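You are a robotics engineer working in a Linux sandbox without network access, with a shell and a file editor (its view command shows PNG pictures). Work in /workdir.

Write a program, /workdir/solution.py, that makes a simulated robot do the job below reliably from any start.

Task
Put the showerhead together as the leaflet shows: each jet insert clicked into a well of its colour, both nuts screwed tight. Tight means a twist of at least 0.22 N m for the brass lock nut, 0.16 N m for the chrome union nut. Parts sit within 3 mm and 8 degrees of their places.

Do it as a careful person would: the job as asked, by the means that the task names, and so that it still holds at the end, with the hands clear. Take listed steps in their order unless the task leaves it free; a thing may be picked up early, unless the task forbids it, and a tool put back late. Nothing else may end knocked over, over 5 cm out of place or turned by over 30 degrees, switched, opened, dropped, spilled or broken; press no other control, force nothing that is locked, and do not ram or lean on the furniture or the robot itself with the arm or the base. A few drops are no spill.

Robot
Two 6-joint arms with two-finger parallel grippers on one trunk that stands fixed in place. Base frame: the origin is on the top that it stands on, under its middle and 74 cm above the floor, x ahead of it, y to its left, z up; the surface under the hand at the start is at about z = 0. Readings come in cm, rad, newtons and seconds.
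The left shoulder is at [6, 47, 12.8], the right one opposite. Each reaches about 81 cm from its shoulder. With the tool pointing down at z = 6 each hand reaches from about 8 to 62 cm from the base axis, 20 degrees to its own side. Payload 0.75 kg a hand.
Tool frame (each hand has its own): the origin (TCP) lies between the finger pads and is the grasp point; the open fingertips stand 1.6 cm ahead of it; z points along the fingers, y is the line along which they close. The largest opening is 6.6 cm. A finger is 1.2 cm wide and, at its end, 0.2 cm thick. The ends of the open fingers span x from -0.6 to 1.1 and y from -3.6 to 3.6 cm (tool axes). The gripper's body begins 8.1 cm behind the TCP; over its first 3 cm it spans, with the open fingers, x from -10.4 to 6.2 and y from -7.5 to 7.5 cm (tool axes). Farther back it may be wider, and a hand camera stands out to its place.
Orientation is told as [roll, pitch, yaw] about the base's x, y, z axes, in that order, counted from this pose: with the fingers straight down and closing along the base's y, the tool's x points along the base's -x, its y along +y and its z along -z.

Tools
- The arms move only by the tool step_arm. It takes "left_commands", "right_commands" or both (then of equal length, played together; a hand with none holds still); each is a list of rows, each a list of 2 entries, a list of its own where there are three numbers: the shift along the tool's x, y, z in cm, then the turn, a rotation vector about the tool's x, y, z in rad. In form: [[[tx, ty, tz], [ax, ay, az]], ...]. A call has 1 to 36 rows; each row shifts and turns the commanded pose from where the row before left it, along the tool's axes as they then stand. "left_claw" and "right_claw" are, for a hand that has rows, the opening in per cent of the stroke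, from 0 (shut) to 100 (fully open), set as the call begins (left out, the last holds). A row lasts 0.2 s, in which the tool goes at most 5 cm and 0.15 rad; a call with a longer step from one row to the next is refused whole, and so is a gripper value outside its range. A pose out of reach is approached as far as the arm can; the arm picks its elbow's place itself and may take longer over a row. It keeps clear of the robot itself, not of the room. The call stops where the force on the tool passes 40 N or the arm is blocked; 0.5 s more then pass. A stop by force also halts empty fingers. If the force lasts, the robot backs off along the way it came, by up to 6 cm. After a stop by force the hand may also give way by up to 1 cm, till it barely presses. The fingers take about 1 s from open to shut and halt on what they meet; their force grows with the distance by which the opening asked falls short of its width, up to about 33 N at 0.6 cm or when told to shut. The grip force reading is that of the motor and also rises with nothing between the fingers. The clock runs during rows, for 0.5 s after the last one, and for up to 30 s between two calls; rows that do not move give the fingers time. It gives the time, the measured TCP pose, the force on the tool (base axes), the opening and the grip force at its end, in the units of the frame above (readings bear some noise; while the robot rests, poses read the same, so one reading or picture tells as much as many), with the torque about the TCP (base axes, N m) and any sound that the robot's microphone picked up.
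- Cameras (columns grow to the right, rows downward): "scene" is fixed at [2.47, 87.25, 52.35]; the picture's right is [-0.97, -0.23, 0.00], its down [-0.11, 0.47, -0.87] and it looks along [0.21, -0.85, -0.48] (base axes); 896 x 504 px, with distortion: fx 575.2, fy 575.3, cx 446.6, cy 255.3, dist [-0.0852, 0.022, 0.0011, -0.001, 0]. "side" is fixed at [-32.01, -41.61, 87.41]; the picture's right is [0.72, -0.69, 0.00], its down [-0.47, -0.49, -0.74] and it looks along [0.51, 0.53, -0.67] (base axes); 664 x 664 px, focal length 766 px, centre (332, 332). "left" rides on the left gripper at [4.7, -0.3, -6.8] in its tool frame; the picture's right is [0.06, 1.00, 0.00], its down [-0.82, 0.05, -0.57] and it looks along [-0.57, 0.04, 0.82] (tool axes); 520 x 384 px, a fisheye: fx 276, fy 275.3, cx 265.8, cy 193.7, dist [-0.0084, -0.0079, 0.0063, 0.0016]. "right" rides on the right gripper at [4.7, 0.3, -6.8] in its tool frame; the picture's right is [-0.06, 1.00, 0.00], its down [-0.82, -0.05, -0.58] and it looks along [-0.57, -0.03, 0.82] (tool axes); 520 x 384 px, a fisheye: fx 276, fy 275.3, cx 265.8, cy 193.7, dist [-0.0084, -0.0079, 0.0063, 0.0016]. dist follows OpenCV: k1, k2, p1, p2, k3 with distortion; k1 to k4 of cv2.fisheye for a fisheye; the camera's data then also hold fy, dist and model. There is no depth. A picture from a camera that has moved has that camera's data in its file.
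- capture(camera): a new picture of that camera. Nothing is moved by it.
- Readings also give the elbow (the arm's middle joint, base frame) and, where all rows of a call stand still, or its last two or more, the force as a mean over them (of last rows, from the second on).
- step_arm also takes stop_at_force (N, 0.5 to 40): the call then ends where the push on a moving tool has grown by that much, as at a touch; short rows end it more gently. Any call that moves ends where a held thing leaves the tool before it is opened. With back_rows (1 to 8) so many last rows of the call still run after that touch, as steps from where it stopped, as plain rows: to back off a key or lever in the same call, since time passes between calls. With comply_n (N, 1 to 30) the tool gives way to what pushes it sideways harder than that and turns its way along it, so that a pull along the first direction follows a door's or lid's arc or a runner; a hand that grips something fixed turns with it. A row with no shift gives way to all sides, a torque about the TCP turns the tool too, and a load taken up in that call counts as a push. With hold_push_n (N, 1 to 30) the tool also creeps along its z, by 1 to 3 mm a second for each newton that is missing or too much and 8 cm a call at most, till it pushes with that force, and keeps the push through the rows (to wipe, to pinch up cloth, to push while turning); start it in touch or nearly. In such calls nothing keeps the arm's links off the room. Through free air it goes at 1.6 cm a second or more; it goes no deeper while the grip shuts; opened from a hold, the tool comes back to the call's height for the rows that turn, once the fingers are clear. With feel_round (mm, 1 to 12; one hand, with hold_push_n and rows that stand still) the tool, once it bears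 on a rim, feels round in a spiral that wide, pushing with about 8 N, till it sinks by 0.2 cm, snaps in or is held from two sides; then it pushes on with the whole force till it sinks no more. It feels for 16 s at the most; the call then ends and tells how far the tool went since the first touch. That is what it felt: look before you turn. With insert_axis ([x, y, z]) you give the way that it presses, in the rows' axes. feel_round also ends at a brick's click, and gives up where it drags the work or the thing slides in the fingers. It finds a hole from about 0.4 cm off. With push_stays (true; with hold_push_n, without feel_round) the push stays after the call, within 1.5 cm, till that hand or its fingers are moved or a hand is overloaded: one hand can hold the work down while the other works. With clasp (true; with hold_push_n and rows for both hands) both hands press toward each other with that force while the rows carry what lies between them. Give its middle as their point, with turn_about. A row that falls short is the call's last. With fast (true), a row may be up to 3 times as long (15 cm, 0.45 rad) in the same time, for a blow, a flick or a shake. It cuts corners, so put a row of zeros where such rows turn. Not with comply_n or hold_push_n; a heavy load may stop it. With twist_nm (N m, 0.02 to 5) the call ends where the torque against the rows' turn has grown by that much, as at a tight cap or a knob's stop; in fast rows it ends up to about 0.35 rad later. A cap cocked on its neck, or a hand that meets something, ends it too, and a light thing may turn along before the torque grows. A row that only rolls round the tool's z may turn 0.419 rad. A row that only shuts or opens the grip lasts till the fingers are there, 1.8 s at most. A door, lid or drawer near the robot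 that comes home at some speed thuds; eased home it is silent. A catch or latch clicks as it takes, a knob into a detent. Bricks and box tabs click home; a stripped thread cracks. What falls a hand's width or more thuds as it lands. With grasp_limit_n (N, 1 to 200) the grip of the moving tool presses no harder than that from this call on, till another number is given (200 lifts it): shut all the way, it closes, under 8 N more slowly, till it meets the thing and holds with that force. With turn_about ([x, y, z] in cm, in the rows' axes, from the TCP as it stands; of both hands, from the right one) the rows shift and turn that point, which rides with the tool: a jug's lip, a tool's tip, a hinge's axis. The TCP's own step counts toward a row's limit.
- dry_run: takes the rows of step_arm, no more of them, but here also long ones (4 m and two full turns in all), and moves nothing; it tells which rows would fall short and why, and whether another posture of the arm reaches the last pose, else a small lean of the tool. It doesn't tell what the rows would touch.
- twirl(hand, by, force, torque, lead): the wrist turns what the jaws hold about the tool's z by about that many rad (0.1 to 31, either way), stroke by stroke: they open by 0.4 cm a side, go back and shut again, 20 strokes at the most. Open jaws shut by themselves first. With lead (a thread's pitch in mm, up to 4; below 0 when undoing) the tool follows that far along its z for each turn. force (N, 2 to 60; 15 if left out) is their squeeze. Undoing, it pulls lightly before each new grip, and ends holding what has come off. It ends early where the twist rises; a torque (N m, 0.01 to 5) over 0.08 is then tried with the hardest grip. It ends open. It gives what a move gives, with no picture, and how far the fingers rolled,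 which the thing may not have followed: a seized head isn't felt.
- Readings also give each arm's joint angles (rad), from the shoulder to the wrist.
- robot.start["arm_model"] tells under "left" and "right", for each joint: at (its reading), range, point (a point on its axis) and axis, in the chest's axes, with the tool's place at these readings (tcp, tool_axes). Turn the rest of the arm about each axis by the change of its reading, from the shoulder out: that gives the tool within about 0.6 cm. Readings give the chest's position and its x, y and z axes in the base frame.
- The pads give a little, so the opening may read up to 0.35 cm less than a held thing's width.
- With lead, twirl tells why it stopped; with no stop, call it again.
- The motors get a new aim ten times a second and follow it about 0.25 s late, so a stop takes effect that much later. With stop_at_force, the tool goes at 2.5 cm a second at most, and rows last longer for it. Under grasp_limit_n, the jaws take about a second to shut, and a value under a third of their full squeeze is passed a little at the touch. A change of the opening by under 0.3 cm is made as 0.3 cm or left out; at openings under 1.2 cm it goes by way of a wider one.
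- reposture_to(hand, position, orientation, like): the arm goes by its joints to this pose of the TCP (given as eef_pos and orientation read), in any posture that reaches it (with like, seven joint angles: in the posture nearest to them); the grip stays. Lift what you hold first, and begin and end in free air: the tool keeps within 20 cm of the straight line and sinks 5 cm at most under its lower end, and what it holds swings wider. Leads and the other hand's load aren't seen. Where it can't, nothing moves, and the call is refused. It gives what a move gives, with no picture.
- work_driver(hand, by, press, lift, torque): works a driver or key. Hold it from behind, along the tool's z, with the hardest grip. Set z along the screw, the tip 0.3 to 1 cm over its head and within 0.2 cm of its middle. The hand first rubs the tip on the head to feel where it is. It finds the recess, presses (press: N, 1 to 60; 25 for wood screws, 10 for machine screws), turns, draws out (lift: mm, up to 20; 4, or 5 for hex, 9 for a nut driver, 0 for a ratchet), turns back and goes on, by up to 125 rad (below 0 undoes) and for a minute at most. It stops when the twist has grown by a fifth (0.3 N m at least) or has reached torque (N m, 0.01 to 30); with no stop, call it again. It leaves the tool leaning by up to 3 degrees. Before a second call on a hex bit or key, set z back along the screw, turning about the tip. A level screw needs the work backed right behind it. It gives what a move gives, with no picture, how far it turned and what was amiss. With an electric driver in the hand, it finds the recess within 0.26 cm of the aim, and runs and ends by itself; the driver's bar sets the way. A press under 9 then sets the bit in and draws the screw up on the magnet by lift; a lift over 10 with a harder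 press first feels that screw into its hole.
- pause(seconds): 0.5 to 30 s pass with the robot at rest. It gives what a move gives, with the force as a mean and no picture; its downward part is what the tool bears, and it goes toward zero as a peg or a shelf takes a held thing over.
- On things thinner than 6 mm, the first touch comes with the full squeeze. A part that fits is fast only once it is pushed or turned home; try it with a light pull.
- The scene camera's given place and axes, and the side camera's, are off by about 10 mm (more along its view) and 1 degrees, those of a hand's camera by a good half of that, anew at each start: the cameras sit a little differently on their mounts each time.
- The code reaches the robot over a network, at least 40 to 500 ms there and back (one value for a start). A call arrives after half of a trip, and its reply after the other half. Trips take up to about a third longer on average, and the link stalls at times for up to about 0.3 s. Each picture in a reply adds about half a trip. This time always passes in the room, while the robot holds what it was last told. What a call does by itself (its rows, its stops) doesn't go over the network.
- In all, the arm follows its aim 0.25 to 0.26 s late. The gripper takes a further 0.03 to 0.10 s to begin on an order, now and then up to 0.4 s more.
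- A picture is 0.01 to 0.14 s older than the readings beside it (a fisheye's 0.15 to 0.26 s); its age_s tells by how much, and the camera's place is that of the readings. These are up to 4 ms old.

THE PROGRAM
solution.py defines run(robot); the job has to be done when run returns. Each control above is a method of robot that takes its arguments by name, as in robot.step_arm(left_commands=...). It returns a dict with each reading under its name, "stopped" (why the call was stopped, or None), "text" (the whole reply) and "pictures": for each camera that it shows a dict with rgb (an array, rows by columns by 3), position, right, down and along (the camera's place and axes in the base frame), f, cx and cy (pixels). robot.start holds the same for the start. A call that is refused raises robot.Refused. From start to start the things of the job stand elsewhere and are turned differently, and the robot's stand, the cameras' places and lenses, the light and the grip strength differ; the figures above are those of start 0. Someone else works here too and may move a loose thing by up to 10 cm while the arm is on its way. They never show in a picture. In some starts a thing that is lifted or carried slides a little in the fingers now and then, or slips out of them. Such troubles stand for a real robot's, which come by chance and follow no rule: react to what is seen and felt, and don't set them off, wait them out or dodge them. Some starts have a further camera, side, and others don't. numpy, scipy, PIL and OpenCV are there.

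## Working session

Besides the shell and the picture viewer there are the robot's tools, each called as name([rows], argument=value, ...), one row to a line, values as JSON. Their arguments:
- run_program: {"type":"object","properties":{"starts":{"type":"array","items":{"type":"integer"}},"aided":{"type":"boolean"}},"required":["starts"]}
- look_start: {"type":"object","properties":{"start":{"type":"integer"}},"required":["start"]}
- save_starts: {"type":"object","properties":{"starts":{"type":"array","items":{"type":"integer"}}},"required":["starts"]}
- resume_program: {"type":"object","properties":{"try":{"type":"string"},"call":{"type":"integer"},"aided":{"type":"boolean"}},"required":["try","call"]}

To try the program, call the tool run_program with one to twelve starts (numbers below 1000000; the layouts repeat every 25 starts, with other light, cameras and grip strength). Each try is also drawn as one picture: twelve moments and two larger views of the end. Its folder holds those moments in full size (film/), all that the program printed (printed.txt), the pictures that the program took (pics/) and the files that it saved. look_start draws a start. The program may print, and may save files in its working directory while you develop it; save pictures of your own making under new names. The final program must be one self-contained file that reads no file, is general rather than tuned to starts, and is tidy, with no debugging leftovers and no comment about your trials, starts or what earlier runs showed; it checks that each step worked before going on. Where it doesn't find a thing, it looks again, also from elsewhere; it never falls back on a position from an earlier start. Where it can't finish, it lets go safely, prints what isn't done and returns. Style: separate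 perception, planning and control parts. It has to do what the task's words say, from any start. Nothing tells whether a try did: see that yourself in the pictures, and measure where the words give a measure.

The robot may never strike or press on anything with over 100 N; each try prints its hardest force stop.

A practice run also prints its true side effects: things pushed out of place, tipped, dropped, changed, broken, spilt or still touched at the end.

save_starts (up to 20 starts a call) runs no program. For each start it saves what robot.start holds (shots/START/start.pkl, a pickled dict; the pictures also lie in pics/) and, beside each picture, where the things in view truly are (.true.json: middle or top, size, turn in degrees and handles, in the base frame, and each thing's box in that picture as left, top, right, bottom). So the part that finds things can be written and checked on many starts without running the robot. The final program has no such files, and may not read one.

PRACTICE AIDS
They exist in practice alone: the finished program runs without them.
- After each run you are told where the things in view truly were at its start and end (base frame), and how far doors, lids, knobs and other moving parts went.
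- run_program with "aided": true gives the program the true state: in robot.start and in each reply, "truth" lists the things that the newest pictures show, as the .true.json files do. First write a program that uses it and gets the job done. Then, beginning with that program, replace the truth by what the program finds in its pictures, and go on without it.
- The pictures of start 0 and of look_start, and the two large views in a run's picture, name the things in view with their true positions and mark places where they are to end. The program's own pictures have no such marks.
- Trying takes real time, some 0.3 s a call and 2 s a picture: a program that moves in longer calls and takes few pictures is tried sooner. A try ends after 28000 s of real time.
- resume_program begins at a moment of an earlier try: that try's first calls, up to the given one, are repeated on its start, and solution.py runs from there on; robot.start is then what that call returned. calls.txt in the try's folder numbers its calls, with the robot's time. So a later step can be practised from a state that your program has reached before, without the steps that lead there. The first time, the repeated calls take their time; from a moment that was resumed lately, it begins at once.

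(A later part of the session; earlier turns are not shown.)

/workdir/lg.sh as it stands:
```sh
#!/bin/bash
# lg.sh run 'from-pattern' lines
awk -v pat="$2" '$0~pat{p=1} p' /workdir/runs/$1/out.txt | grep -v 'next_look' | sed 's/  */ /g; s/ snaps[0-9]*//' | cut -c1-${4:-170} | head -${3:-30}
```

run_program(starts=[54,53,57,63,75,80,77,84,91,95,96,99], aided=true)

```text
start 54: the program ran to its end; ended at 1572 s after 765 calls; force stops 0; side effects: none; picture: runs/027_start54/film.png
truly, at the start (base frame, cm): spreader disc middle [39.4, 38.2, 1.8], turned -112.0 degrees; back shell middle [39.2, -11.5, 3.3], turned -90.0 degrees; rubber washer middle [41.5, 22.5, 2.1], turned -90.0 degrees; red strainer middle [26.4, 29.5, 1.6], turned -112.0 degrees; brass swivel middle [13.3, 35.8, 1.1], turned -82.0 degrees; orange jet insert middle [8.0, 4.8, 1.0], turned -172.0 degrees; green jet insert middle [30.9, -22.2, 1.3], turned -115.0 degrees; orange jet insert middle [18.3, -9.2, 1.3], turned 147.0 degrees; green jet insert middle [28.4, -12.0, 1.9], turned 89.0 degrees; orange jet insert middle [27.0, -4.3, 1.9], turned -114.0 degrees; green jet insert middle [25.3, -15.8, 1.9], turned -90.0 degrees; brass lock nut middle [20.0, 29.7, 2.2], turned -130.0 degrees; chrome union nut middle [12.7, 26.3, 1.6], turned -106.0 degrees; orange t-shirt middle [35.6, 61.8, 3.2], its own corners (two of the hem, then the upper outer ends) [[36.0, 53.9, 0.1], [35.2, 61.1, 0.1], [45.4, 66.7, 0.1], [27.9, 56.3, 0.1]], the middle of its top edge [37.9, 70.2, 0.5], 20% lying open; face plate middle [33.1, 10.0, 4.6], turned -90.0 degrees; blue work board middle [33.0, 10.0, 1.1], turned -90.0 degrees
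truly, at the end (base frame, cm): spreader disc middle [34.2, 9.9, 4.2], turned -152.0 degrees; back shell middle [34.2, 9.9, 4.4], turned -51.0 degrees; rubber washer middle [34.2, 9.9, 6.9], turned -110.0 degrees; red strainer middle [34.1, 9.8, 10.0], turned -130.0 degrees; brass swivel middle [34.1, 9.8, 11.8], turned 48.0 degrees; orange jet insert middle [36.2, 6.1, 2.4], turned 140.0 degrees; green jet insert middle [31.9, 6.2, 2.4], turned 178.0 degrees; orange jet insert middle [29.8, 10.0, 2.4], turned 158.0 degrees; green jet insert middle [38.4, 9.8, 2.4], turned -160.0 degrees; orange jet insert middle [36.4, 13.5, 2.4], turned -166.0 degrees; green jet insert middle [32.1, 13.6, 2.4], turned -67.0 degrees; brass lock nut middle [34.1, 9.9, 8.5], turned 137.0 degrees; chrome union nut middle [34.1, 9.9, 10.5], turned -84.0 degrees; orange t-shirt middle [35.6, 61.8, 3.2], its own corners (two of the hem, then the upper outer ends) [[36.0, 53.9, 0.1], [35.2, 61.1, 0.1], [45.4, 66.7, 0.1], [27.9, 56.3, 0.1]], the middle of its top edge [37.9, 70.2, 0.5], 20% lying open; face plate middle [33.0, 9.9, 4.6], turned -91.0 degrees; blue work board middle [33.0, 10.0, 1.1], turned -90.0 degrees

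start 53: the program ran to its end; ended at 1493 s after 739 calls; force stops 0; side effects: none; picture: runs/027_start53/film.png
truly, at the start (base frame, cm): spreader disc middle [37.1, 32.8, 1.8], turned 4.0 degrees; back shell middle [41.4, -10.5, 3.3], turned -91.0 degrees; rubber washer middle [41.5, 22.5, 2.1], turned -90.0 degrees; red strainer middle [20.3, 39.3, 1.6], turned -47.0 degrees; brass swivel middle [16.2, 25.7, 2.2], turned 143.0 degrees; orange jet insert middle [13.0, -4.1, 1.0], turned 107.0 degrees; green jet insert middle [28.1, -6.4, 1.9], turned -67.0 degrees; orange jet insert middle [16.8, 5.6, 1.2], turned -87.0 degrees; green jet insert middle [16.8, -18.8, 1.2], turned -87.0 degrees; orange jet insert middle [30.7, -22.1, 1.4], turned 173.0 degrees; green jet insert middle [27.7, -17.1, 1.9], turned 76.0 degrees; brass lock nut middle [24.7, 26.1, 2.2], turned 13.0 degrees; chrome union nut middle [26.5, 33.0, 2.5], turned -116.0 degrees; face plate middle [33.1, 10.0, 4.6], turned -90.0 degrees; blue work board middle [33.0, 10.0, 1.1], turned -90.0 degrees; orange t-shirt middle [35.6, 61.8, 3.2], its own corners (two of the hem, then the upper outer ends) [[36.0, 53.9, 0.1], [35.2, 61.1, 0.1], [45.4, 66.7, 0.1], [27.9, 56.3, 0.1]], the middle of its top edge [37.9, 70.2, 0.5], 20% lying open
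truly, at the end (base frame, cm): spreader disc middle [34.2, 9.8, 4.2], turned -25.0 degrees; back shell middle [34.2, 9.8, 4.4], turned -51.0 degrees; rubber washer middle [34.2, 9.8, 6.9], turned -66.0 degrees; red strainer middle [34.2, 9.8, 10.0], turned -116.0 degrees; brass swivel middle [34.2, 9.8, 11.8], turned 152.0 degrees; orange jet insert middle [36.4, 13.5, 2.4], turned 67.0 degrees; green jet insert middle [38.5, 9.7, 2.4], turned -92.0 degrees; orange jet insert middle [36.2, 6.0, 2.4], turned -139.0 degrees; green jet insert middle [31.9, 6.1, 2.4], turned 96.0 degrees; orange jet insert middle [29.9, 9.9, 2.4], turned -143.0 degrees; green jet insert middle [32.1, 13.6, 2.4], turned 85.0 degrees; brass lock nut middle [34.2, 9.8, 8.5], turned 2.0 degrees; chrome union nut middle [34.2, 9.8, 10.5], turned -126.0 degrees; orange t-shirt middle [35.6, 61.8, 3.2], its own corners (two of the hem, then the upper outer ends) [[36.0, 53.9, 0.1], [35.2, 61.1, 0.1], [45.4, 66.7, 0.1], [27.9, 56.3, 0.1]], the middle of its top edge [37.9, 70.2, 0.5], 20% lying open; face plate middle [33.1, 9.8, 4.6], turned -92.0 degrees; blue work board middle [33.0, 10.0, 1.1], turned -90.0 degrees

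start 57: the program ran to its end; ended at 1502 s after 753 calls; force stops 0; side effects: none; picture: runs/027_start57/film.png
truly, at the start (base frame, cm): spreader disc middle [42.1, 40.7, 1.8], turned 6.0 degrees; back shell middle [39.2, -11.5, 3.3], turned -90.0 degrees; rubber washer middle [41.5, 22.5, 2.1], turned -90.0 degrees; red strainer middle [11.0, 20.3, 0.7], turned 66.0 degrees; brass swivel middle [13.7, 23.8, 1.1], turned -92.0 degrees; orange jet insert middle [11.9, 5.2, 1.0], turned 84.0 degrees; green jet insert middle [22.3, 11.4, 1.9], turned 80.0 degrees; orange jet insert middle [15.7, -6.8, 1.0], turned 135.0 degrees; green jet insert middle [21.4, -19.0, 1.9], turned 91.0 degrees; orange jet insert middle [16.9, -14.5, 1.2], turned -91.0 degrees; green jet insert middle [26.5, -1.7, 1.9], turned 42.0 degrees; brass lock nut middle [20.7, 45.8, 1.3], turned 141.0 degrees; chrome union nut middle [20.8, 35.4, 2.5], turned -29.0 degrees; face plate middle [33.1, 10.0, 4.6], turned -90.0 degrees; blue work board middle [33.0, 10.0, 1.1], turned -90.0 degrees; orange t-shirt middle [35.6, 61.8, 3.2], its own corners (two of the hem, then the upper outer ends) [[36.0, 53.9, 0.1], [35.2, 61.1, 0.1], [45.4, 66.7, 0.1], [27.9, 56.3, 0.1]], the middle of its top edge [37.9, 70.2, 0.5], 20% lying open
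truly, at the end (base frame, cm): spreader disc middle [34.3, 9.9, 4.2], turned -37.0 degrees; back shell middle [34.3, 9.9, 4.4], turned -52.0 degrees; rubber washer middle [34.3, 9.9, 6.9], turned -109.0 degrees; red strainer middle [34.2, 9.9, 10.0], turned 113.0 degrees; brass swivel middle [34.2, 9.9, 11.8], turned -177.0 degrees; orange jet insert middle [36.5, 13.6, 2.4], turned 44.0 degrees; green jet insert middle [32.2, 13.7, 2.4], turned 66.0 degrees; orange jet insert middle [30.0, 10.0, 2.4], turned -147.0 degrees; green jet insert middle [32.0, 6.2, 2.4], turned 58.0 degrees; orange jet insert middle [36.3, 6.1, 2.4], turned -136.0 degrees; green jet insert middle [38.6, 9.8, 2.4], turned 108.0 degrees; brass lock nut middle [34.3, 9.9, 8.5], turned 103.0 degrees; chrome union nut middle [34.3, 9.9, 10.5], turned -86.0 degrees; orange t-shirt middle [35.6, 61.8, 3.2], its own corners (two of the hem, then the upper outer ends) [[36.0, 53.9, 0.1], [35.2, 61.1, 0.1], [45.4, 66.7, 0.1], [27.9, 56.3, 0.1]], the middle of its top edge [37.9, 70.2, 0.5], 20% lying open; face plate middle [33.2, 9.9, 4.6], turned -91.0 degrees; blue work board middle [33.0, 10.0, 1.1], turned -90.0 degrees

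start 63: the program ran to its end; ended at 1474 s after 738 calls; force stops 0; side effects: none; picture: runs/027_start63/film.png
truly, at the start (base frame, cm): spreader disc middle [39.0, 32.5, 1.8], turned -90.0 degrees; back shell middle [39.2, -11.5, 3.3], turned -90.0 degrees; rubber washer middle [41.5, 22.5, 2.1], turned -90.0 degrees; red strainer middle [25.1, 35.9, 1.6], turned -102.0 degrees; brass swivel middle [27.7, 40.9, 3.1], turned 100.0 degrees; orange jet insert middle [11.8, -9.6, 1.0], turned 16.0 degrees; green jet insert middle [21.5, -19.0, 1.9], turned 47.0 degrees; orange jet insert middle [18.4, -6.2, 1.4], turned 171.0 degrees; green jet insert middle [17.2, 10.6, 1.2], turned 92.0 degrees; orange jet insert middle [30.4, -23.9, 1.2], turned -178.0 degrees; green jet insert middle [22.0, 14.8, 1.9], turned -91.0 degrees; brass lock nut middle [19.6, 28.1, 2.2], turned 71.0 degrees; chrome union nut middle [17.8, 34.3, 2.1], turned 108.0 degrees; orange t-shirt middle [35.6, 61.8, 3.2], its own corners (two of the hem, then the upper outer ends) [[36.0, 53.9, 0.1], [35.2, 61.1, 0.1], [45.4, 66.7, 0.1], [27.9, 56.3, 0.1]], the middle of its top edge [37.9, 70.2, 0.5], 20% lying open; face plate middle [33.1, 10.0, 4.6], turned -90.0 degrees; blue work board middle [33.0, 10.0, 1.1], turned -90.0 degrees
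truly, at the end (base frame, cm): spreader disc middle [34.3, 9.8, 4.2], turned -120.0 degrees; back shell middle [34.2, 9.8, 4.4], turned -50.0 degrees; rubber washer middle [34.3, 9.8, 6.9], turned -65.0 degrees; red strainer middle [34.3, 9.8, 10.0], turned -131.0 degrees; brass swivel middle [34.3, 9.8, 11.8], turned 58.0 degrees; orange jet insert middle [36.5, 13.6, 2.4], turned -21.0 degrees; green jet insert middle [32.2, 13.6, 2.4], turned 65.0 degrees; orange jet insert middle [30.0, 10.0, 2.4], turned -172.0 degrees; green jet insert middle [32.0, 6.2, 2.4], turned 151.0 degrees; orange jet insert middle [36.3, 6.1, 2.4], turned 155.0 degrees; green jet insert middle [38.6, 9.8, 2.4], turned -28.0 degrees; brass lock nut middle [34.3, 9.9, 8.5], turned 7.0 degrees; chrome union nut middle [34.3, 9.9, 10.5], turned 89.0 degrees; orange t-shirt middle [35.6, 61.8, 3.2], its own corners (two of the hem, then the upper outer ends) [[36.0, 53.9, 0.1], [35.2, 61.1, 0.1], [45.4, 66.7, 0.1], [27.9, 56.3, 0.1]], the middle of its top edge [37.9, 70.2, 0.5], 20% lying open; face plate middle [33.2, 9.9, 4.6], turned -91.0 degrees; blue work board middle [33.0, 9.9, 1.1], turned -90.0 degrees

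start 75: the program ran to its end; ended at 1340 s after 683 calls; force stops 0; side effects: none; picture: runs/027_start75/film.png
truly, at the start (base frame, cm): spreader disc middle [34.0, 32.5, 1.8], turned -90.0 degrees; back shell middle [34.2, -11.5, 3.3], turned -90.0 degrees; rubber washer middle [36.5, 22.5, 2.1], turned -90.0 degrees; red strainer middle [16.5, 28.4, 1.6], turned 33.0 degrees; brass swivel middle [16.9, 23.8, 3.1], turned 108.0 degrees; orange jet insert middle [7.9, 1.3, 1.0], turned 72.0 degrees; green jet insert middle [17.1, 16.2, 1.9], turned -18.0 degrees; orange jet insert middle [16.2, -8.7, 1.9], turned -176.0 degrees; green jet insert middle [21.9, -19.2, 1.9], turned -28.0 degrees; orange jet insert middle [19.0, -14.8, 1.9], turned -90.0 degrees; green jet insert middle [15.8, 10.8, 1.9], turned -116.0 degrees; brass lock nut middle [19.5, 35.9, 2.2], turned -145.0 degrees; chrome union nut middle [30.5, 44.8, 1.6], turned 92.0 degrees; orange t-shirt middle [30.6, 61.8, 3.2], its own corners (two of the hem, then the upper outer ends) [[31.0, 53.9, 0.1], [30.2, 61.1, 0.1], [40.4, 66.7, 0.1], [22.9, 56.3, 0.1]], the middle of its top edge [32.9, 70.2, 0.5], 20% lying open; showerhead leaflet middle [54.7, 12.5, 13.3], turned -94.0 degrees; face plate middle [28.1, 10.0, 4.6], turned -90.0 degrees
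truly, at the end (base frame, cm): spreader disc middle [29.2, 9.8, 4.2], turned -123.0 degrees; back shell middle [29.2, 9.9, 4.4], turned -49.0 degrees; rubber washer middle [29.1, 9.8, 6.9], turned -112.0 degrees; red strainer middle [29.2, 9.9, 10.0], turned 32.0 degrees; brass swivel middle [29.2, 9.8, 11.8], turned 110.0 degrees; orange jet insert middle [31.2, 6.0, 2.4], turned 103.0 degrees; green jet insert middle [27.1, 13.6, 2.4], turned -10.0 degrees; orange jet insert middle [31.4, 13.5, 2.4], turned 142.0 degrees; green jet insert middle [26.9, 6.2, 2.4], turned -59.0 degrees; orange jet insert middle [24.9, 10.0, 2.4], turned -8.0 degrees; green jet insert middle [33.5, 9.7, 2.4], turned -43.0 degrees; brass lock nut middle [29.2, 9.8, 8.5], turned -171.0 degrees; chrome union nut middle [29.2, 9.8, 10.5], turned 45.0 degrees; orange t-shirt middle [30.6, 61.8, 3.2], its own corners (two of the hem, then the upper outer ends) [[31.0, 53.9, 0.1], [30.2, 61.1, 0.1], [40.4, 66.7, 0.1], [22.9, 56.3, 0.1]], the middle of its top edge [32.9, 70.2, 0.5], 20% lying open; face plate middle [28.1, 9.9, 4.6], turned -92.0 degrees; blue work board middle [28.0, 10.0, 1.1], turned -90.0 degrees

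start 80: the program ran to its end; ended at 2124 s after 869 calls; force stops 0; side effects: none; picture: runs/027_start80/film.png
truly, at the start (base frame, cm): spreader disc middle [37.9, 36.8, 1.8], turned 120.0 degrees; back shell middle [39.2, -11.5, 3.3], turned -90.0 degrees; rubber washer middle [41.5, 22.5, 2.1], turned -90.0 degrees; red strainer middle [22.0, 28.6, 1.6], turned -79.0 degrees; brass swivel middle [30.0, 20.0, 3.1], turned -149.0 degrees; orange jet insert middle [15.6, -0.7, 1.0], turned 148.0 degrees; green jet insert middle [27.7, -0.7, 1.9], turned -78.0 degrees; orange jet insert middle [25.6, -12.7, 1.9], turned -6.0 degrees; green jet insert middle [22.9, -18.7, 1.9], turned -79.0 degrees; orange jet insert middle [29.0, -7.3, 1.9], turned 97.0 degrees; green jet insert middle [27.9, -20.6, 1.9], turned -126.0 degrees; brass lock nut middle [12.4, 23.1, 1.3], turned 118.0 degrees; chrome union nut middle [22.5, 48.4, 1.6], turned 131.0 degrees; orange t-shirt middle [35.6, 61.8, 3.2], its own corners (two of the hem, then the upper outer ends) [[36.0, 53.9, 0.1], [35.2, 61.1, 0.1], [45.4, 66.7, 0.1], [27.9, 56.3, 0.1]], the middle of its top edge [37.9, 70.2, 0.5], 20% lying open; showerhead leaflet middle [58.7, 19.8, 13.3], turned -89.0 degrees; face plate middle [33.1, 10.0, 4.6], turned -90.0 degrees
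truly, at the end (base frame, cm): spreader disc middle [34.2, 9.8, 4.2], turned 81.0 degrees; back shell middle [34.2, 9.8, 4.4], turned -51.0 degrees; rubber washer middle [34.1, 9.8, 6.9], turned -92.0 degrees; red strainer middle [34.2, 9.8, 10.0], turned 24.0 degrees; brass swivel middle [30.0, 20.0, 3.1], turned -149.0 degrees; orange jet insert middle [36.5, 13.5, 2.4], turned 111.0 degrees; green jet insert middle [38.5, 9.7, 2.4], turned -18.0 degrees; orange jet insert middle [36.3, 6.1, 2.4], turned 28.0 degrees; green jet insert middle [32.2, 13.6, 2.4], turned -60.0 degrees; orange jet insert middle [29.9, 10.0, 2.4], turned 131.0 degrees; green jet insert middle [32.0, 6.2, 2.4], turned -158.0 degrees; brass lock nut middle [34.2, 9.8, 8.5], turned 135.0 degrees; chrome union nut middle [22.5, 48.4, 1.6], turned 131.0 degrees; orange t-shirt middle [35.6, 61.8, 3.2], its own corners (two of the hem, then the upper outer ends) [[36.0, 53.9, 0.1], [35.2, 61.1, 0.1], [45.4, 66.7, 0.1], [27.9, 56.3, 0.1]], the middle of its top edge [37.9, 70.2, 0.5], 20% lying open; showerhead leaflet middle [58.7, 19.8, 13.3], turned -89.0 degrees; face plate middle [33.1, 9.9, 4.6], turned -92.0 degrees

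start 77: the program ran to its end; ended at 1861 s after 890 calls; force stops 0; side effects: none; picture: runs/027_start77/film.png
truly, at the start (base frame, cm): spreader disc middle [39.0, 32.5, 1.8], turned -90.0 degrees; back shell middle [39.2, -11.5, 3.3], turned -90.0 degrees; rubber washer middle [41.5, 22.5, 2.1], turned -90.0 degrees; red strainer middle [15.4, 22.7, 0.7], turned -1.0 degrees; brass swivel middle [27.5, 30.8, 3.1], turned -2.0 degrees; orange jet insert middle [18.5, 1.1, 1.4], turned 86.0 degrees; green jet insert middle [23.0, -19.3, 1.9], turned 143.0 degrees; orange jet insert middle [17.8, 6.3, 1.2], turned -90.0 degrees; green jet insert middle [20.3, 16.3, 1.9], turned -31.0 degrees; orange jet insert middle [31.0, -22.1, 1.4], turned -151.0 degrees; green jet insert middle [28.8, -2.9, 1.9], turned 134.0 degrees; brass lock nut middle [29.2, 22.8, 2.2], turned 117.0 degrees; chrome union nut middle [22.1, 39.5, 2.5], turned -134.0 degrees; face plate middle [33.1, 10.0, 4.6], turned -90.0 degrees; blue work board middle [33.0, 10.0, 1.1], turned -90.0 degrees; showerhead leaflet middle [60.8, 16.5, 13.3], turned -89.0 degrees
truly, at the end (base frame, cm): spreader disc middle [34.2, 9.8, 4.2], turned -120.0 degrees; back shell middle [34.2, 9.9, 4.4], turned -158.0 degrees; rubber washer middle [34.1, 9.8, 6.9], turned -109.0 degrees; red strainer middle [34.2, 9.8, 10.0], turned 11.0 degrees; brass swivel middle [34.1, 9.8, 11.8], turned -22.0 degrees; orange jet insert middle [36.4, 13.5, 2.4], turned -40.0 degrees; green jet insert middle [31.9, 6.2, 2.4], turned 101.0 degrees; orange jet insert middle [29.9, 10.0, 2.4], turned -126.0 degrees; green jet insert middle [32.1, 13.6, 2.4], turned -28.0 degrees; orange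 jet insert middle [36.2, 6.1, 2.4], turned -160.0 degrees; green jet insert middle [38.5, 9.8, 2.4], turned -163.0 degrees; brass lock nut middle [34.2, 9.9, 8.5], turned 102.0 degrees; chrome union nut middle [34.2, 9.9, 10.5], turned 44.0 degrees; orange t-shirt middle [35.6, 61.8, 3.2], its own corners (two of the hem, then the upper outer ends) [[36.0, 53.9, 0.1], [35.2, 61.1, 0.1], [45.4, 66.7, 0.1], [27.9, 56.3, 0.1]], the middle of its top edge [37.9, 70.2, 0.5], 20% lying open; face plate middle [33.1, 9.9, 4.6], turned -91.0 degrees; blue work board middle [33.0, 10.0, 1.1], turned -90.0 degrees

start 84: the program ran to its end; ended at 1854 s after 819 calls; force stops 0; side effects: none; picture: runs/027_start84/film.png
truly, at the start (base frame, cm): spreader disc middle [39.3, 34.2, 1.8], turned -15.0 degrees; back shell middle [39.2, -11.5, 3.3], turned -90.0 degrees; rubber washer middle [41.5, 22.5, 2.1], turned -90.0 degrees; red strainer middle [20.2, 39.3, 1.6], turned -139.0 degrees; brass swivel middle [27.6, 46.7, 2.2], turned 165.0 degrees; orange jet insert middle [21.9, 6.4, 1.9], turned -106.0 degrees; green jet insert middle [23.0, -22.2, 1.3], turned 75.0 degrees; orange jet insert middle [9.1, 2.9, 1.0], turned 178.0 degrees; green jet insert middle [28.6, -14.0, 1.9], turned -4.0 degrees; orange jet insert middle [26.9, -0.8, 1.9], turned 125.0 degrees; green jet insert middle [21.9, 16.9, 1.9], turned 38.0 degrees; brass lock nut middle [13.0, 29.7, 1.3], turned 21.0 degrees; chrome union nut middle [24.8, 24.4, 2.5], turned -36.0 degrees; orange t-shirt middle [35.6, 61.8, 3.2], its own corners (two of the hem, then the upper outer ends) [[36.0, 53.9, 0.1], [35.2, 61.1, 0.1], [45.4, 66.7, 0.1], [27.9, 56.3, 0.1]], the middle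 of its top edge [37.9, 70.2, 0.5], 20% lying open
truly, at the end (base frame, cm): spreader disc middle [34.5, 9.9, 4.2], turned -47.0 degrees; back shell middle [34.5, 10.0, 4.4], turned -49.0 degrees; rubber washer middle [34.5, 9.9, 6.9], turned -108.0 degrees; red strainer middle [34.5, 10.0, 10.0], turned 123.0 degrees; brass swivel middle [34.4, 10.0, 11.8], turned -87.0 degrees; orange jet insert middle [30.1, 10.0, 2.4], turned -36.0 degrees; green jet insert middle [32.2, 6.3, 2.4], turned 4.0 degrees; orange jet insert middle [36.5, 6.2, 2.4], turned 143.0 degrees; green jet insert middle [32.3, 13.7, 2.4], turned 36.0 degrees; orange jet insert middle [36.6, 13.7, 2.4], turned 71.0 degrees; green jet insert middle [38.7, 9.9, 2.4], turned 101.0 degrees; brass lock nut middle [34.4, 10.0, 8.5], turned 32.0 degrees; chrome union nut middle [34.4, 10.0, 10.5], turned -31.0 degrees; orange t-shirt middle [35.6, 61.8, 3.2], its own corners (two of the hem, then the upper outer ends) [[36.0, 53.9, 0.1], [35.2, 61.1, 0.1], [45.4, 66.7, 0.1], [27.9, 56.3, 0.1]], the middle of its top edge [37.9, 70.2, 0.5], 20% lying open; face plate middle [33.3, 10.0, 4.6], turned -91.0 degrees; blue work board middle [33.0, 10.0, 1.1], turned -90.0 degrees

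start 91: the program ran to its end; ended at 1638 s after 766 calls; force stops 0; side effects: none; picture: runs/027_start91/film.png
truly, at the start (base frame, cm): spreader disc middle [40.9, 36.2, 1.8], turned 179.0 degrees; back shell middle [39.2, -11.5, 3.3], turned -90.0 degrees; rubber washer middle [41.5, 22.5, 2.1], turned -90.0 degrees; red strainer middle [29.4, 27.1, 1.6], turned 160.0 degrees; brass swivel middle [16.6, 33.1, 2.2], turned -82.0 degrees; orange jet insert middle [13.5, 7.4, 1.0], turned 63.0 degrees; green jet insert middle [21.5, 14.4, 1.9], turned -29.0 degrees; orange jet insert middle [21.6, -0.9, 1.9], turned -34.0 degrees; green jet insert middle [28.1, -9.8, 1.9], turned -148.0 degrees; orange jet insert middle [29.1, -19.9, 1.9], turned 26.0 degrees; green jet insert middle [22.9, -18.3, 1.9], turned -4.0 degrees; brass lock nut middle [8.6, 22.2, 1.3], turned -60.0 degrees; chrome union nut middle [9.9, 34.2, 1.6], turned 157.0 degrees; orange t-shirt middle [35.6, 61.8, 3.2], its own corners (two of the hem, then the upper outer ends) [[36.0, 53.9, 0.1], [35.2, 61.1, 0.1], [45.4, 66.7, 0.1], [27.9, 56.3, 0.1]], the middle of its top edge [37.9, 70.2, 0.5], 20% lying open; face plate middle [33.1, 10.0, 4.6], turned -90.0 degrees; blue work board middle [33.0, 10.0, 1.1], turned -90.0 degrees
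truly, at the end (base frame, cm): spreader disc middle [33.8, 10.2, 4.2], turned 141.0 degrees; back shell middle [33.8, 10.2, 4.4], turned -51.0 degrees; rubber washer middle [33.8, 10.2, 6.9], turned -110.0 degrees; red strainer middle [33.9, 10.2, 10.0], turned 144.0 degrees; brass swivel middle [33.9, 10.1, 11.8], turned 63.0 degrees; orange jet insert middle [29.6, 10.2, 2.4], turned 141.0 degrees; green jet insert middle [38.2, 10.1, 2.4], turned 33.0 degrees; orange jet insert middle [36.1, 13.9, 2.4], turned -84.0 degrees; green jet insert middle [31.8, 13.9, 2.4], turned -98.0 degrees; orange jet insert middle [36.0, 6.4, 2.4], turned 55.0 degrees; green jet insert middle [31.7, 6.5, 2.4], turned -44.0 degrees; brass lock nut middle [33.9, 10.2, 8.5], turned -107.0 degrees; chrome union nut middle [33.9, 10.2, 10.5], turned -179.0 degrees; orange t-shirt middle [35.6, 61.8, 3.2], its own corners (two of the hem, then the upper outer ends) [[36.0, 53.9, 0.1], [35.2, 61.1, 0.1], [45.4, 66.7, 0.1], [27.9, 56.3, 0.1]], the middle of its top edge [37.9, 70.2, 0.5], 20% lying open; face plate middle [32.8, 10.2, 4.6], turned -91.0 degrees; blue work board middle [32.9, 10.2, 1.1], turned -90.0 degrees

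start 95: the program ran to its end; ended at 1789 s after 748 calls; force stops 0; side effects: none; picture: runs/027_start95/film.png
truly, at the start (base frame, cm): spreader disc middle [39.6, 38.6, 1.8], turned -31.0 degrees; back shell middle [39.2, -11.5, 3.3], turned -90.0 degrees; rubber washer middle [41.5, 22.5, 2.1], turned -90.0 degrees; red strainer middle [20.3, 40.7, 1.6], turned 117.0 degrees; brass swivel middle [21.0, 30.0, 3.1], turned -77.0 degrees; orange jet insert middle [16.8, -1.0, 1.2], turned -87.0 degrees; green jet insert middle [28.4, -12.9, 1.9], turned -105.0 degrees; orange jet insert middle [11.7, 4.8, 1.0], turned -132.0 degrees; green jet insert middle [20.3, 10.9, 1.9], turned 48.0 degrees; orange jet insert middle [21.4, -22.2, 1.3], turned 179.0 degrees; green jet insert middle [27.9, -20.1, 1.9], turned 136.0 degrees; brass lock nut middle [14.0, 24.5, 1.3], turned -73.0 degrees; chrome union nut middle [23.4, 24.0, 2.5], turned 117.0 degrees; face plate middle [33.1, 10.0, 4.6], turned -90.0 degrees; blue work board middle [33.0, 10.0, 1.1], turned -90.0 degrees; orange t-shirt middle [35.6, 61.8, 3.2], its own corners (two of the hem, then the upper outer ends) [[36.0, 53.9, 0.1], [35.2, 61.1, 0.1], [45.4, 66.7, 0.1], [27.9, 56.3, 0.1]], the middle of its top edge [37.9, 70.2, 0.5], 20% lying open
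truly, at the end (base frame, cm): spreader disc middle [34.3, 10.1, 4.2], turned -69.0 degrees; back shell middle [34.2, 10.1, 4.4], turned -50.0 degrees; rubber washer middle [34.2, 10.1, 6.9], turned -108.0 degrees; red strainer middle [34.2, 10.1, 10.0], turned 86.0 degrees; brass swivel middle [34.2, 10.1, 11.8], turned -87.0 degrees; orange jet insert middle [36.4, 6.4, 2.4], turned 155.0 degrees; green jet insert middle [32.1, 13.8, 2.4], turned -51.0 degrees; orange jet insert middle [36.4, 13.8, 2.4], turned -139.0 degrees; green jet insert middle [38.5, 10.1, 2.4], turned 118.0 degrees; orange jet insert middle [29.9, 10.1, 2.4], turned -123.0 degrees; green jet insert middle [32.1, 6.4, 2.4], turned 105.0 degrees; brass lock nut middle [34.2, 10.1, 8.5], turned -63.0 degrees; chrome union nut middle [34.2, 10.1, 10.5], turned 100.0 degrees; orange t-shirt middle [35.6, 61.8, 3.2], its own corners (two of the hem, then the upper outer ends) [[36.0, 53.9, 0.1], [35.2, 61.1, 0.1], [45.4, 66.7, 0.1], [27.9, 56.3, 0.1]], the middle of its top edge [37.9, 70.2, 0.5], 20% lying open; face plate middle [33.1, 10.1, 4.6], turned -90.0 degrees; blue work board middle [33.0, 10.0, 1.1], turned -90.0 degrees

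start 96: the program ran to its end; ended at 1610 s after 741 calls; force stops 0; side effects: none; picture: runs/027_start96/film.png
truly, at the start (base frame, cm): spreader disc middle [37.7, 36.6, 1.8], turned -144.0 degrees; back shell middle [39.2, -11.5, 3.3], turned -90.0 degrees; rubber washer middle [41.5, 22.5, 2.1], turned -90.0 degrees; red strainer middle [23.8, 20.0, 1.6], turned 103.0 degrees; brass swivel middle [5.1, 22.2, 2.2], turned 51.0 degrees; orange jet insert middle [14.2, 7.7, 1.0], turned 159.0 degrees; green jet insert middle [28.6, -13.5, 1.9], turned 51.0 degrees; orange jet insert middle [17.7, 3.9, 1.2], turned -89.0 degrees; green jet insert middle [18.5, 16.4, 1.4], turned 40.0 degrees; orange jet insert middle [22.5, -20.8, 1.9], turned 116.0 degrees; green jet insert middle [29.2, -18.9, 1.9], turned 60.0 degrees; brass lock nut middle [19.8, 35.0, 2.2], turned 104.0 degrees; chrome union nut middle [24.0, 26.6, 2.5], turned 92.0 degrees; face plate middle [33.1, 10.0, 4.6], turned -90.0 degrees; blue work board middle [33.0, 10.0, 1.1], turned -90.0 degrees; showerhead leaflet middle [60.3, 13.3, 13.3], turned -90.0 degrees
truly, at the end (base frame, cm): spreader disc middle [34.3, 9.7, 4.2], turned 180.0 degrees; back shell middle [34.2, 9.7, 4.4], turned -51.0 degrees; rubber washer middle [34.3, 9.8, 6.9], turned -107.0 degrees; red strainer middle [34.3, 9.8, 10.0], turned 148.0 degrees; brass swivel middle [34.3, 9.8, 11.8], turned 90.0 degrees; orange jet insert middle [36.5, 13.4, 2.4], turned 115.0 degrees; green jet insert middle [32.2, 13.6, 2.4], turned 86.0 degrees; orange jet insert middle [36.3, 6.0, 2.4], turned -96.0 degrees; green jet insert middle [38.6, 9.6, 2.4], turned 45.0 degrees; orange jet insert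 middle [30.0, 9.9, 2.4], turned -167.0 degrees; green jet insert middle [32.0, 6.1, 2.4], turned 25.0 degrees; brass lock nut middle [34.3, 9.8, 8.5], turned 82.0 degrees; chrome union nut middle [34.3, 9.8, 10.5], turned 93.0 degrees; orange t-shirt middle [35.6, 61.8, 3.2], its own corners (two of the hem, then the upper outer ends) [[36.0, 53.9, 0.1], [35.2, 61.1, 0.1], [45.4, 66.7, 0.1], [27.9, 56.3, 0.1]], the middle of its top edge [37.9, 70.2, 0.5], 20% lying open; face plate middle [33.2, 9.8, 4.6], turned -92.0 degrees; blue work board middle [33.0, 10.0, 1.1], turned -90.0 degrees

start 99: the program ran to its end; ended at 1450 s after 707 calls; force stops 0; side effects: none; picture: runs/027_start99/film.png
truly, at the start (base frame, cm): spreader disc middle [40.4, 35.5, 1.8], turned 72.0 degrees; back shell middle [39.2, -11.5, 3.3], turned -90.0 degrees; rubber washer middle [41.5, 22.5, 2.1], turned -90.0 degrees; red strainer middle [25.7, 35.8, 1.6], turned -143.0 degrees; brass swivel middle [21.2, 30.7, 3.1], turned -123.0 degrees; orange jet insert middle [20.1, -2.5, 1.9], turned 165.0 degrees; green jet insert middle [28.0, -2.5, 1.9], turned -90.0 degrees; orange jet insert middle [8.5, -0.8, 1.0], turned -2.0 degrees; green jet insert middle [20.9, -19.6, 1.9], turned -21.0 degrees; orange jet insert middle [29.0, -15.9, 1.9], turned -134.0 degrees; green jet insert middle [27.4, -8.7, 1.9], turned 133.0 degrees; brass lock nut middle [28.4, 24.6, 2.2], turned 132.0 degrees; chrome union nut middle [23.4, 45.1, 1.6], turned -104.0 degrees; orange t-shirt middle [35.6, 61.8, 3.2], its own corners (two of the hem, then the upper outer ends) [[36.0, 53.9, 0.1], [35.2, 61.1, 0.1], [45.4, 66.7, 0.1], [27.9, 56.3, 0.1]], the middle of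 its top edge [37.9, 70.2, 0.5], 20% lying open; face plate middle [33.1, 10.0, 4.6], turned -90.0 degrees; blue work board middle [33.0, 10.0, 1.1], turned -90.0 degrees
truly, at the end (base frame, cm): spreader disc middle [34.3, 10.0, 4.2], turned 39.0 degrees; back shell middle [34.3, 10.1, 4.4], turned -51.0 degrees; rubber washer middle [34.3, 10.1, 6.9], turned -106.0 degrees; red strainer middle [34.4, 10.0, 10.0], turned -167.0 degrees; brass swivel middle [34.4, 10.0, 11.8], turned -131.0 degrees; orange jet insert middle [36.5, 13.7, 2.4], turned 118.0 degrees; green jet insert middle [38.6, 9.9, 2.4], turned -24.0 degrees; orange jet insert middle [36.4, 6.2, 2.4], turned -5.0 degrees; green jet insert middle [32.1, 6.3, 2.4], turned -62.0 degrees; orange jet insert middle [30.0, 10.0, 2.4], turned -48.0 degrees; green jet insert middle [32.2, 13.7, 2.4], turned 153.0 degrees; brass lock nut middle [34.3, 10.0, 8.5], turned 111.0 degrees; chrome union nut middle [34.3, 10.0, 10.5], turned -154.0 degrees; orange t-shirt middle [35.6, 61.8, 3.2], its own corners (two of the hem, then the upper outer ends) [[36.0, 53.9, 0.1], [35.2, 61.1, 0.1], [45.4, 66.7, 0.1], [27.9, 56.3, 0.1]], the middle of its top edge [37.9, 70.2, 0.5], 20% lying open; face plate middle [33.2, 10.0, 4.6], turned -91.0 degrees; blue work board middle [33.0, 10.0, 1.1], turned -90.0 degrees
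```

```bash
cd /workdir; for d in runs/027_*; do echo "== $d $(cat $d/printed.txt | tail -1 | cut -c1-80)"; grep -v '^\[' $d/out.txt | grep -v '^  ' | cut -c1-120 | uniq -c; done; grep -n 'strainer' runs/027_start80/out.txt | tail -3 | cut -c1-160; tail -40 runs/027_start80/out.txt | sed 's/  */ /g' | cut -c1-190
```

```text
== runs/027_start53 
      1 rubber washer: it is not where it was
      1 The showerhead is put together.
      1 real 2215 cpu 53
== runs/027_start54 
      1 The showerhead is put together.
      1 real 2317 cpu 67
== runs/027_start57 
      1 green jet insert: it is not where it was
      1 red strainer: it sits crooked
      1 The showerhead is put together.
      1 real 2236 cpu 62
== runs/027_start63 
      1 rubber washer: it is not where it was
      1 chrome union nut: the fingers do not get round it
      1 The showerhead is put together.
      1 real 2244 cpu 49
== runs/027_start75 
      1 The showerhead is put together.
      1 real 2039 cpu 36
== runs/027_start77 
      1 orange jet insert: it is not where it was
      1 back shell: it is not where it was
      1 back shell: the back shell slipped out of the fingers
      1 chrome union nut: the chrome union nut slipped out of the fingers
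      4 chrome union nut: it is not where it was
      1 The showerhead is put together.
      1 real 2632 cpu 88
== runs/027_start80 
      1 green jet insert: it is not where it was
      1 back shell: the back shell slipped out of the fingers
      2 red strainer: it sits crooked
      1 red strainer: it is not where it was
      3 red strainer: it is not to be found
      1 Not mounted: red strainer, brass swivel, chrome union nut
      1 real 2578 cpu 87
== runs/027_start84 
      1 red strainer: the fingers do not get round it
      1 brass swivel: it is not seen at its place
      1 brass swivel: it is not where it was
      1 The showerhead is put together.
      1 real 2789 cpu 57
== runs/027_start91 
      1 brass swivel: the brass swivel slipped out of the fingers
      1 The showerhead is put together.
      1 real 2363 cpu 54
== runs/027_start95 
      1 orange jet insert: it is not where it was
      1 red strainer: the left arm was stopped on its way
      1 red strainer: the fingers do not get round it
      1 The showerhead is put together.
      1 real 2553 cpu 44
== runs/027_start96 
      1 red strainer: it sits crooked
      1 The showerhead is put together.
      1 real 2314 cpu 47
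== runs/027_start99 
      1  n=13 missing ()
      1 chrome union nut: the chrome union nut slipped out of the fingers
      1 The showerhead is put together.
      1 real 2234 cpu 39
310:red strainer: it is not to be found
351:red strainer: it is not to be found
352:Not mounted: red strainer, brass swivel, chrome union nut
[794 t1441] next_look -> (left, [35.05 10.17 0.88]) missing 1
[796 t1441] next_look -> (left, [22.89 40.11 0.88]) missing 1
[798 t1441] next_look -> (left, [40.86 46.2 0.88]) missing 1
[800 t1441] next_look -> (right, [ 29.24 -25.86 0.88]) missing 1
[803 t1441] next_look -> (right, [ 5.24 -25.99 0.88]) missing 1
[805 t1441] next_look -> (right, [ 41.24 -25.8 0.88]) missing 1
[807 t1441] next_look -> (right, [ 5.15 -7.99 0.88]) missing 1
[807 t1441] next_look -> (left, [ 4.96 28.01 0.88]) missing 1
[810 t1441] next_look -> (left, [41.02 16.2 0.88]) missing 1
[812 t1441] next_look -> (left, [22.89 40.11 0.88]) missing 1
[814 t1441] next_look -> (left, [40.86 46.2 0.88]) missing 1
[816 t1441] next_look -> (left, [ 5.05 10.01 0.88]) missing 1
[818 t1441] next_look -> (left, [35.05 10.17 0.88]) missing 1
[820 t1441] next_look -> (right, [ 5.24 -25.99 0.88]) missing 1
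[823 t1441] next_look -> (right, [ 17.24 -25.92 0.88]) missing 1
[825 t1441] next_look -> (right, [ 41.24 -25.8 0.88]) missing 1
[827 t1441] next_look -> (left, [ 4.96 28.01 0.88]) missing 1
[830 t1441] next_look -> (left, [22.89 40.11 0.88]) missing 1
[832 t1441] next_look -> (left, [40.89 40.2 0.88]) missing 1
[834 t1441] next_look -> (left, [ 5.12 -1.99 0.88]) missing 1
[834 t1441] next_look -> (left, [35.05 10.17 0.88]) missing 1
[836 t1441] next_look -> (left, [ 5.12 -1.99 0.88]) missing 1
[836 t1441] next_look -> (left, [ 4.96 28.01 0.88]) missing 1
[838 t1441] next_look -> (right, [ 5.24 -25.99 0.88]) missing 1
[841 t1441] next_look -> (right, [ 41.24 -25.8 0.88]) missing 1
[843 t1441] next_look -> (right, [ 5.15 -7.99 0.88]) missing 1
[843 t1441] next_look -> (right, [35.15 -7.83 0.88]) missing 1
[845 t1441] next_look -> (left, [22.89 40.11 0.88]) missing 1
[848 t1441] next_look -> (left, [40.86 46.2 0.88]) missing 1
[850 t1441] next_look -> (left, [ 5.05 10.01 0.88]) missing 1
[852 t1441] next_look -> (left, [ 4.96 28.01 0.88]) missing 1
[854 t1441] next_look -> (right, [ 5.24 -25.99 0.88]) missing 1
[857 t1441] next_look -> (right, [ 17.24 -25.92 0.88]) missing 1
[859 t1441] next_look -> (right, [23.12 -1.89 0.88]) missing 1
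[861 t1441] next_look -> (left, [40.86 46.2 0.88]) missing 1
[864 t1441] next_look -> (left, [40.86 46.2 0.88]) missing 1
[866 t1441] next_look -> (left, [40.86 46.2 0.88]) missing 1
red strainer: it is not to be found
Not mounted: red strainer, brass swivel, chrome union nut
real 2578 cpu 87
```

```bash
cd /workdir && ./lg.sh 027_start80 'take <red strainer' 45 200; for s in 57 96; do echo; echo == $s; ./lg.sh 027_start$s 'mount red strainer' 26 200; done
```

```text
[565 t1297] take <red strainer [21.88 28.84 1.64] t0 h177 s0.93 d16 err[-0.12 0.24 0.04] T0><grasp c0.0 L slant-0 tilt0 yaw-49>
[567 t1297] inspect -> <red strainer [21.82 28.78 1.7 ] t0 h109 s0.93 d12 err[-0.18 0.18 0.1 ] T0>
[574 t1335] shut -> tip[21.8 28.78 1.55] F[ 0.51 -0.64 3.51] o1.2
[577 t1335] fit_held -> [ 0.29 -0. 2.17] sl0.1 => [ 0.3 -0.02 2.23] sl-0.2 share0.82 err[-0.14 0.17 0.02] T1
[577 t1335] mount red strainer P[34.05 10.01 9.26]
[579 t1335] fit_held -> [ 0.3 -0.02 2.23] sl-0.2 => [ 0.28 -0.03 2.26] sl-0.4 share0.82 err[-0.2 0.13 -0.08] T1
[584 t1356] settle -> [-0.01 0.04 0.14]
[589 t1368] lower -> True foot[34.1 9.95 9.16] F[-0.31 0.37 7.62] o1.2
[590 t1368] fit_held -> [ 0.28 -0.03 2.26] sl-0.4 => [ 0.09 -0.01 2.26] sl-0.6 share0.47 err[ 0.02 0.01 -0.17] T0
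[598 t1368] sight -> <fit [34.12 10.09 9.64] t2.8 share0.73> err[-0.12 0.18 0.33] T0
[598 t1368] mount TROUBLE it sits crooked
red strainer: it sits crooked
[598 t1368] take <red strainer [34.09 10.07 10.33] t4 h-158 s0.56 d38 err[-0.11 0.17 0.33] T0><grasp c2.6 L slant-0 tilt4 yaw-158>
[600 t1368] inspect -> <red strainer [34.1 10.08 10.23] t0 h94 s0.76 d12 err[-0.1 0.18 0.23] T0>
[604 t1401] shut -> tip[34.13 10.07 10.18] F[ 0.23 -0.23 3.76] o1.2
[607 t1401] fit_held -> [ 0.3 -0. 2.33] sl0.1 => [0.28 0. 2.42] sl-0.5 share0.91 err[-0.08 0.19 0.07] T0
[607 t1401] mount red strainer P[34.05 10.01 9.26]
[611 t1401] measure -> True [34.04 10.04 -0.09] yaw0.3
[613 t1401] fit_held -> [0.28 0. 2.42] sl-0.5 => [ 0.3 -0.02 2.51] sl-0.9 share0.76 err[-0.11 0.18 0.11] T1
[616 t1430] settle -> [-0.02 0.01 0.14]
[621 t1441] lower -> True foot[34.11 9.93 9.29] F[-1.24 2.3 7.38] o1.2
[622 t1441] fit_held -> [ 0.3 -0.02 2.51] sl-0.9 => [0.16 0.01 2.45] sl-0.8 share0.59 err[0.02 0.06 0.04] T0
[630 t1441] sight -> <fit [34.11 9.98 9.58] t0.4 share0.74> err[-0.09 0.18 0.27] T0
[630 t1441] mount TROUBLE it sits crooked
red strainer: it sits crooked
[630 t1441] take <red strainer [34.11 9.97 10.26] t0 h32 s0.56 d38 err[-0.09 0.17 0.26] T0><grasp c2.9 L slant-0 tilt0 yaw-53>
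[632 t1441] inspect -> None
[632 t1441] take TROUBLE it is not where it was
red strainer: it is not where it was
red strainer: it is not to be found
red strainer: it is not to be found
red strainer: it is not to be found
Not mounted: red strainer, brass swivel, chrome union nut
real 2578 cpu 87

== 57
[539 t1057] mount red strainer P[34.32 9.82 9.4 ]
[541 t1057] fit_held -> [0.16 0.02 2.26] sl-0.8 => [0.24 0.02 2.29] sl-1.1 share0.61 err[ 0.17 -0.22 0.43] T2
[547 t1077] lower -> True foot[34.37 9.78 9.7 ] F[-0.83 1.58 9.75] o1.22
[548 t1079] push -> 10.0 foot[34.37 9.79 9.59] F[ 1.62 -1.88 8.47] o1.22
[550 t1088] lower -> False foot[34.41 9.74 9.21] F[ 0.01 -0.05 6.85] o1.22
[551 t1088] fit_held -> [0.24 0.02 2.29] sl-1.1 => [0.11 0. 2.25] sl-0.9 share0.36 err[ 0.27 -0.38 -0.07] T0
[559 t1088] sight -> <fit [34.37 9.75 9.8 ] t0.4 share0.67> err[ 0.17 -0.25 0.49] T0
[559 t1088] mount TROUBLE it sits crooked
red strainer: it sits crooked
[559 t1088] take <red strainer [34.39 9.74 10.51] t6 h-78 s0.56 d38 err[ 0.19 -0.26 0.51] T0><grasp c2.7 L slant-0 tilt6 yaw-78>
[561 t1088] inspect -> <red strainer [34.43 9.76 10.28] t0 h149 s0.56 d12 err[ 0.23 -0.24 0.28] T0>
[567 t1118] shut -> tip[34.4 9.86 10.07] F[-0.7 0.18 2.4 ] o1.22
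[570 t1118] fit_held -> [0.29 0. 2.12] sl-0.2 => [0.2 0.03 2.16] sl-1.1 share0.66 err[ 0.13 -0.21 0.2 ] T1
[570 t1118] mount red strainer P[34.32 9.82 9.4 ]
[574 t1118] measure -> True [34.33 9.79 0.16] yaw-0.3
[576 t1118] fit_held -> [0.2 0.03 2.16] sl-1.1 => [0.19 0.01 2.18] sl-1.6 share0.68 err[ 0.13 -0.22 0.16] T1
[587 t1154] lower -> True foot[34.34 9.81 9.48] F[-0.22 0.26 5.44] o1.22
[588 t1154] fit_held -> [0.19 0.01 2.18] sl-1.6 => [0.18 0.02 2.14] sl-1.5 share0.68 err[ 0.13 -0.18 0.19] T0
[596 t1154] sight -> <fit [34.31 9.83 9.52] t1.1 share0.64> err[ 0.1 -0.17 0.21] T0
[596 t1154] measure -> True [34.34 9.78 0.13] yaw-0.3
[596 t1154] look_closely <brass swivel [13.94 23.59 1.1 ] t98 h173 s0.90 d11 err[ 0.24 -0.21 -0. ] T98>
[598 t1154] inspect -> <brass swivel [13.94 23.59 1.04] t97 h173 s0.92 d15 err[ 0.24 -0.21 -0.06] T98>
[598 t1154] take <brass swivel [13.94 23.59 1.04] t97 h173 s0.92 d15 err[ 0.24 -0.21 -0.06] T98><grasp c5.7 L slant-54 tilt43 yaw-7>
[600 t1154] inspect -> <brass swivel [13.9 23.64 1.12] t98 h173 s0.87 d12 err[ 0.2 -0.16 0.02] T98>
[604 t1204] shut -> tip[15.16 23.56 0.81] F[-0.26 -0.25 1.72] o2.2
[607 t1204] fit_held -> [-0.71 0. 1.93] sl-54.0 => [-0.78 0.05 1.78] sl-54.2 share0.83 err[ 0.14 -0.11 0.14] T98

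== 96
[554 t1200] mount red strainer P[34.1 9.94 9.36]
[556 t1200] fit_held -> [0.17 0.01 2.23] sl-0.1 => [0.16 0. 2.29] sl-0.4 share0.97 err[-0.12 0.03 0.08] T1
[562 t1221] lower -> True foot[34.08 9.97 9.39] F[-0.39 0.14 4.78] o1.2
[563 t1221] fit_held -> [0.16 0. 2.29] sl-0.4 => [0.14 0.01 2.25] sl-0.2 share0.77 err[-0.09 0.05 0.1 ] T0
[570 t1221] sight -> <fit [34.13 10.05 9.79] t4.8 share0.65> err[-0.1 0.1 0.48] T0
[570 t1221] mount TROUBLE it sits crooked
red strainer: it sits crooked
[570 t1221] take <red strainer [34.12 9.99 10.46] t5 h-95 s0.56 d38 err[-0.08 0.09 0.46] T0><grasp c2.7 L slant-0 tilt5 yaw-95>
[572 t1221] inspect -> <red strainer [34.12 10.07 10.4 ] t0 h110 s0.57 d11 err[-0.08 0.17 0.4 ] T0>
[576 t1248] shut -> tip[34.1 10.14 10.17] F[-0.11 0.23 1.58] o1.2
[579 t1248] fit_held -> [ 0.24 -0. 2.25] sl0.0 => [0.17 0.02 2.33] sl-0.4 share0.88 err[-0.08 0.08 0.15] T0
[579 t1248] mount red strainer P[34.1 9.94 9.36]
[583 t1248] measure -> True [34.1 9.99 0.16] yaw0.2
[585 t1248] fit_held -> [0.17 0.02 2.33] sl-0.4 => [0.15 0.01 2.38] sl-0.7 share0.90 err[-0.09 0.05 0.06] T0
[593 t1284] lower -> True foot[34.16 9.91 9.37] F[-0.73 0.75 5.98] o1.2
[594 t1284] fit_held -> [0.15 0.01 2.38] sl-0.7 => [0.52 0. 2.18] sl23.3 share0.40 err[-0.11 0.16 0.24] T0
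[602 t1284] sight -> <fit [34.14 9.9 9.5 ] t2.1 share0.73> err[-0.07 0.12 0.19] T0
[602 t1284] measure -> True [34.11 9.95 0.1 ] yaw0.2
[602 t1284] take <brass swivel [ 4.9 22. 2.26] t0 h38 s0.89 d30 err[-0.2 -0.2 0.06] T0><grasp c0.0 L slant-0 tilt0 yaw-93>
[604 t1284] inspect -> <brass swivel [ 5.05 22. 2.36] t0 h68 s0.94 d12 err[-0.05 -0.2 0.16] T0>
[608 t1314] settle -> [ 0.05 -0.07 0.14]
[609 t1316] shut -> tip[ 5. 22.14 2.6 ] F[0.2 1.17 4.89] o1.45
[612 t1316] fit_held -> [0.17 0. 4.06] sl-0.2 => [0.18 0.02 4.12] sl0.3 share0.92 err[-0.06 -0.21 0.08] T1
[612 t1316] mount brass swivel P[34.1 9.95 9.65]
[614 t1316] fit_held -> [0.18 0.02 4.12] sl0.3 => [ 0.17 -0.02 4.1 ] sl-0.0 share0.62 err[-0.1 0.12 0.1 ] T1
[622 t1343] lower -> True foot[34.1 9.96 9.66] F[-0.54 0.14 7.22] o1.45
```

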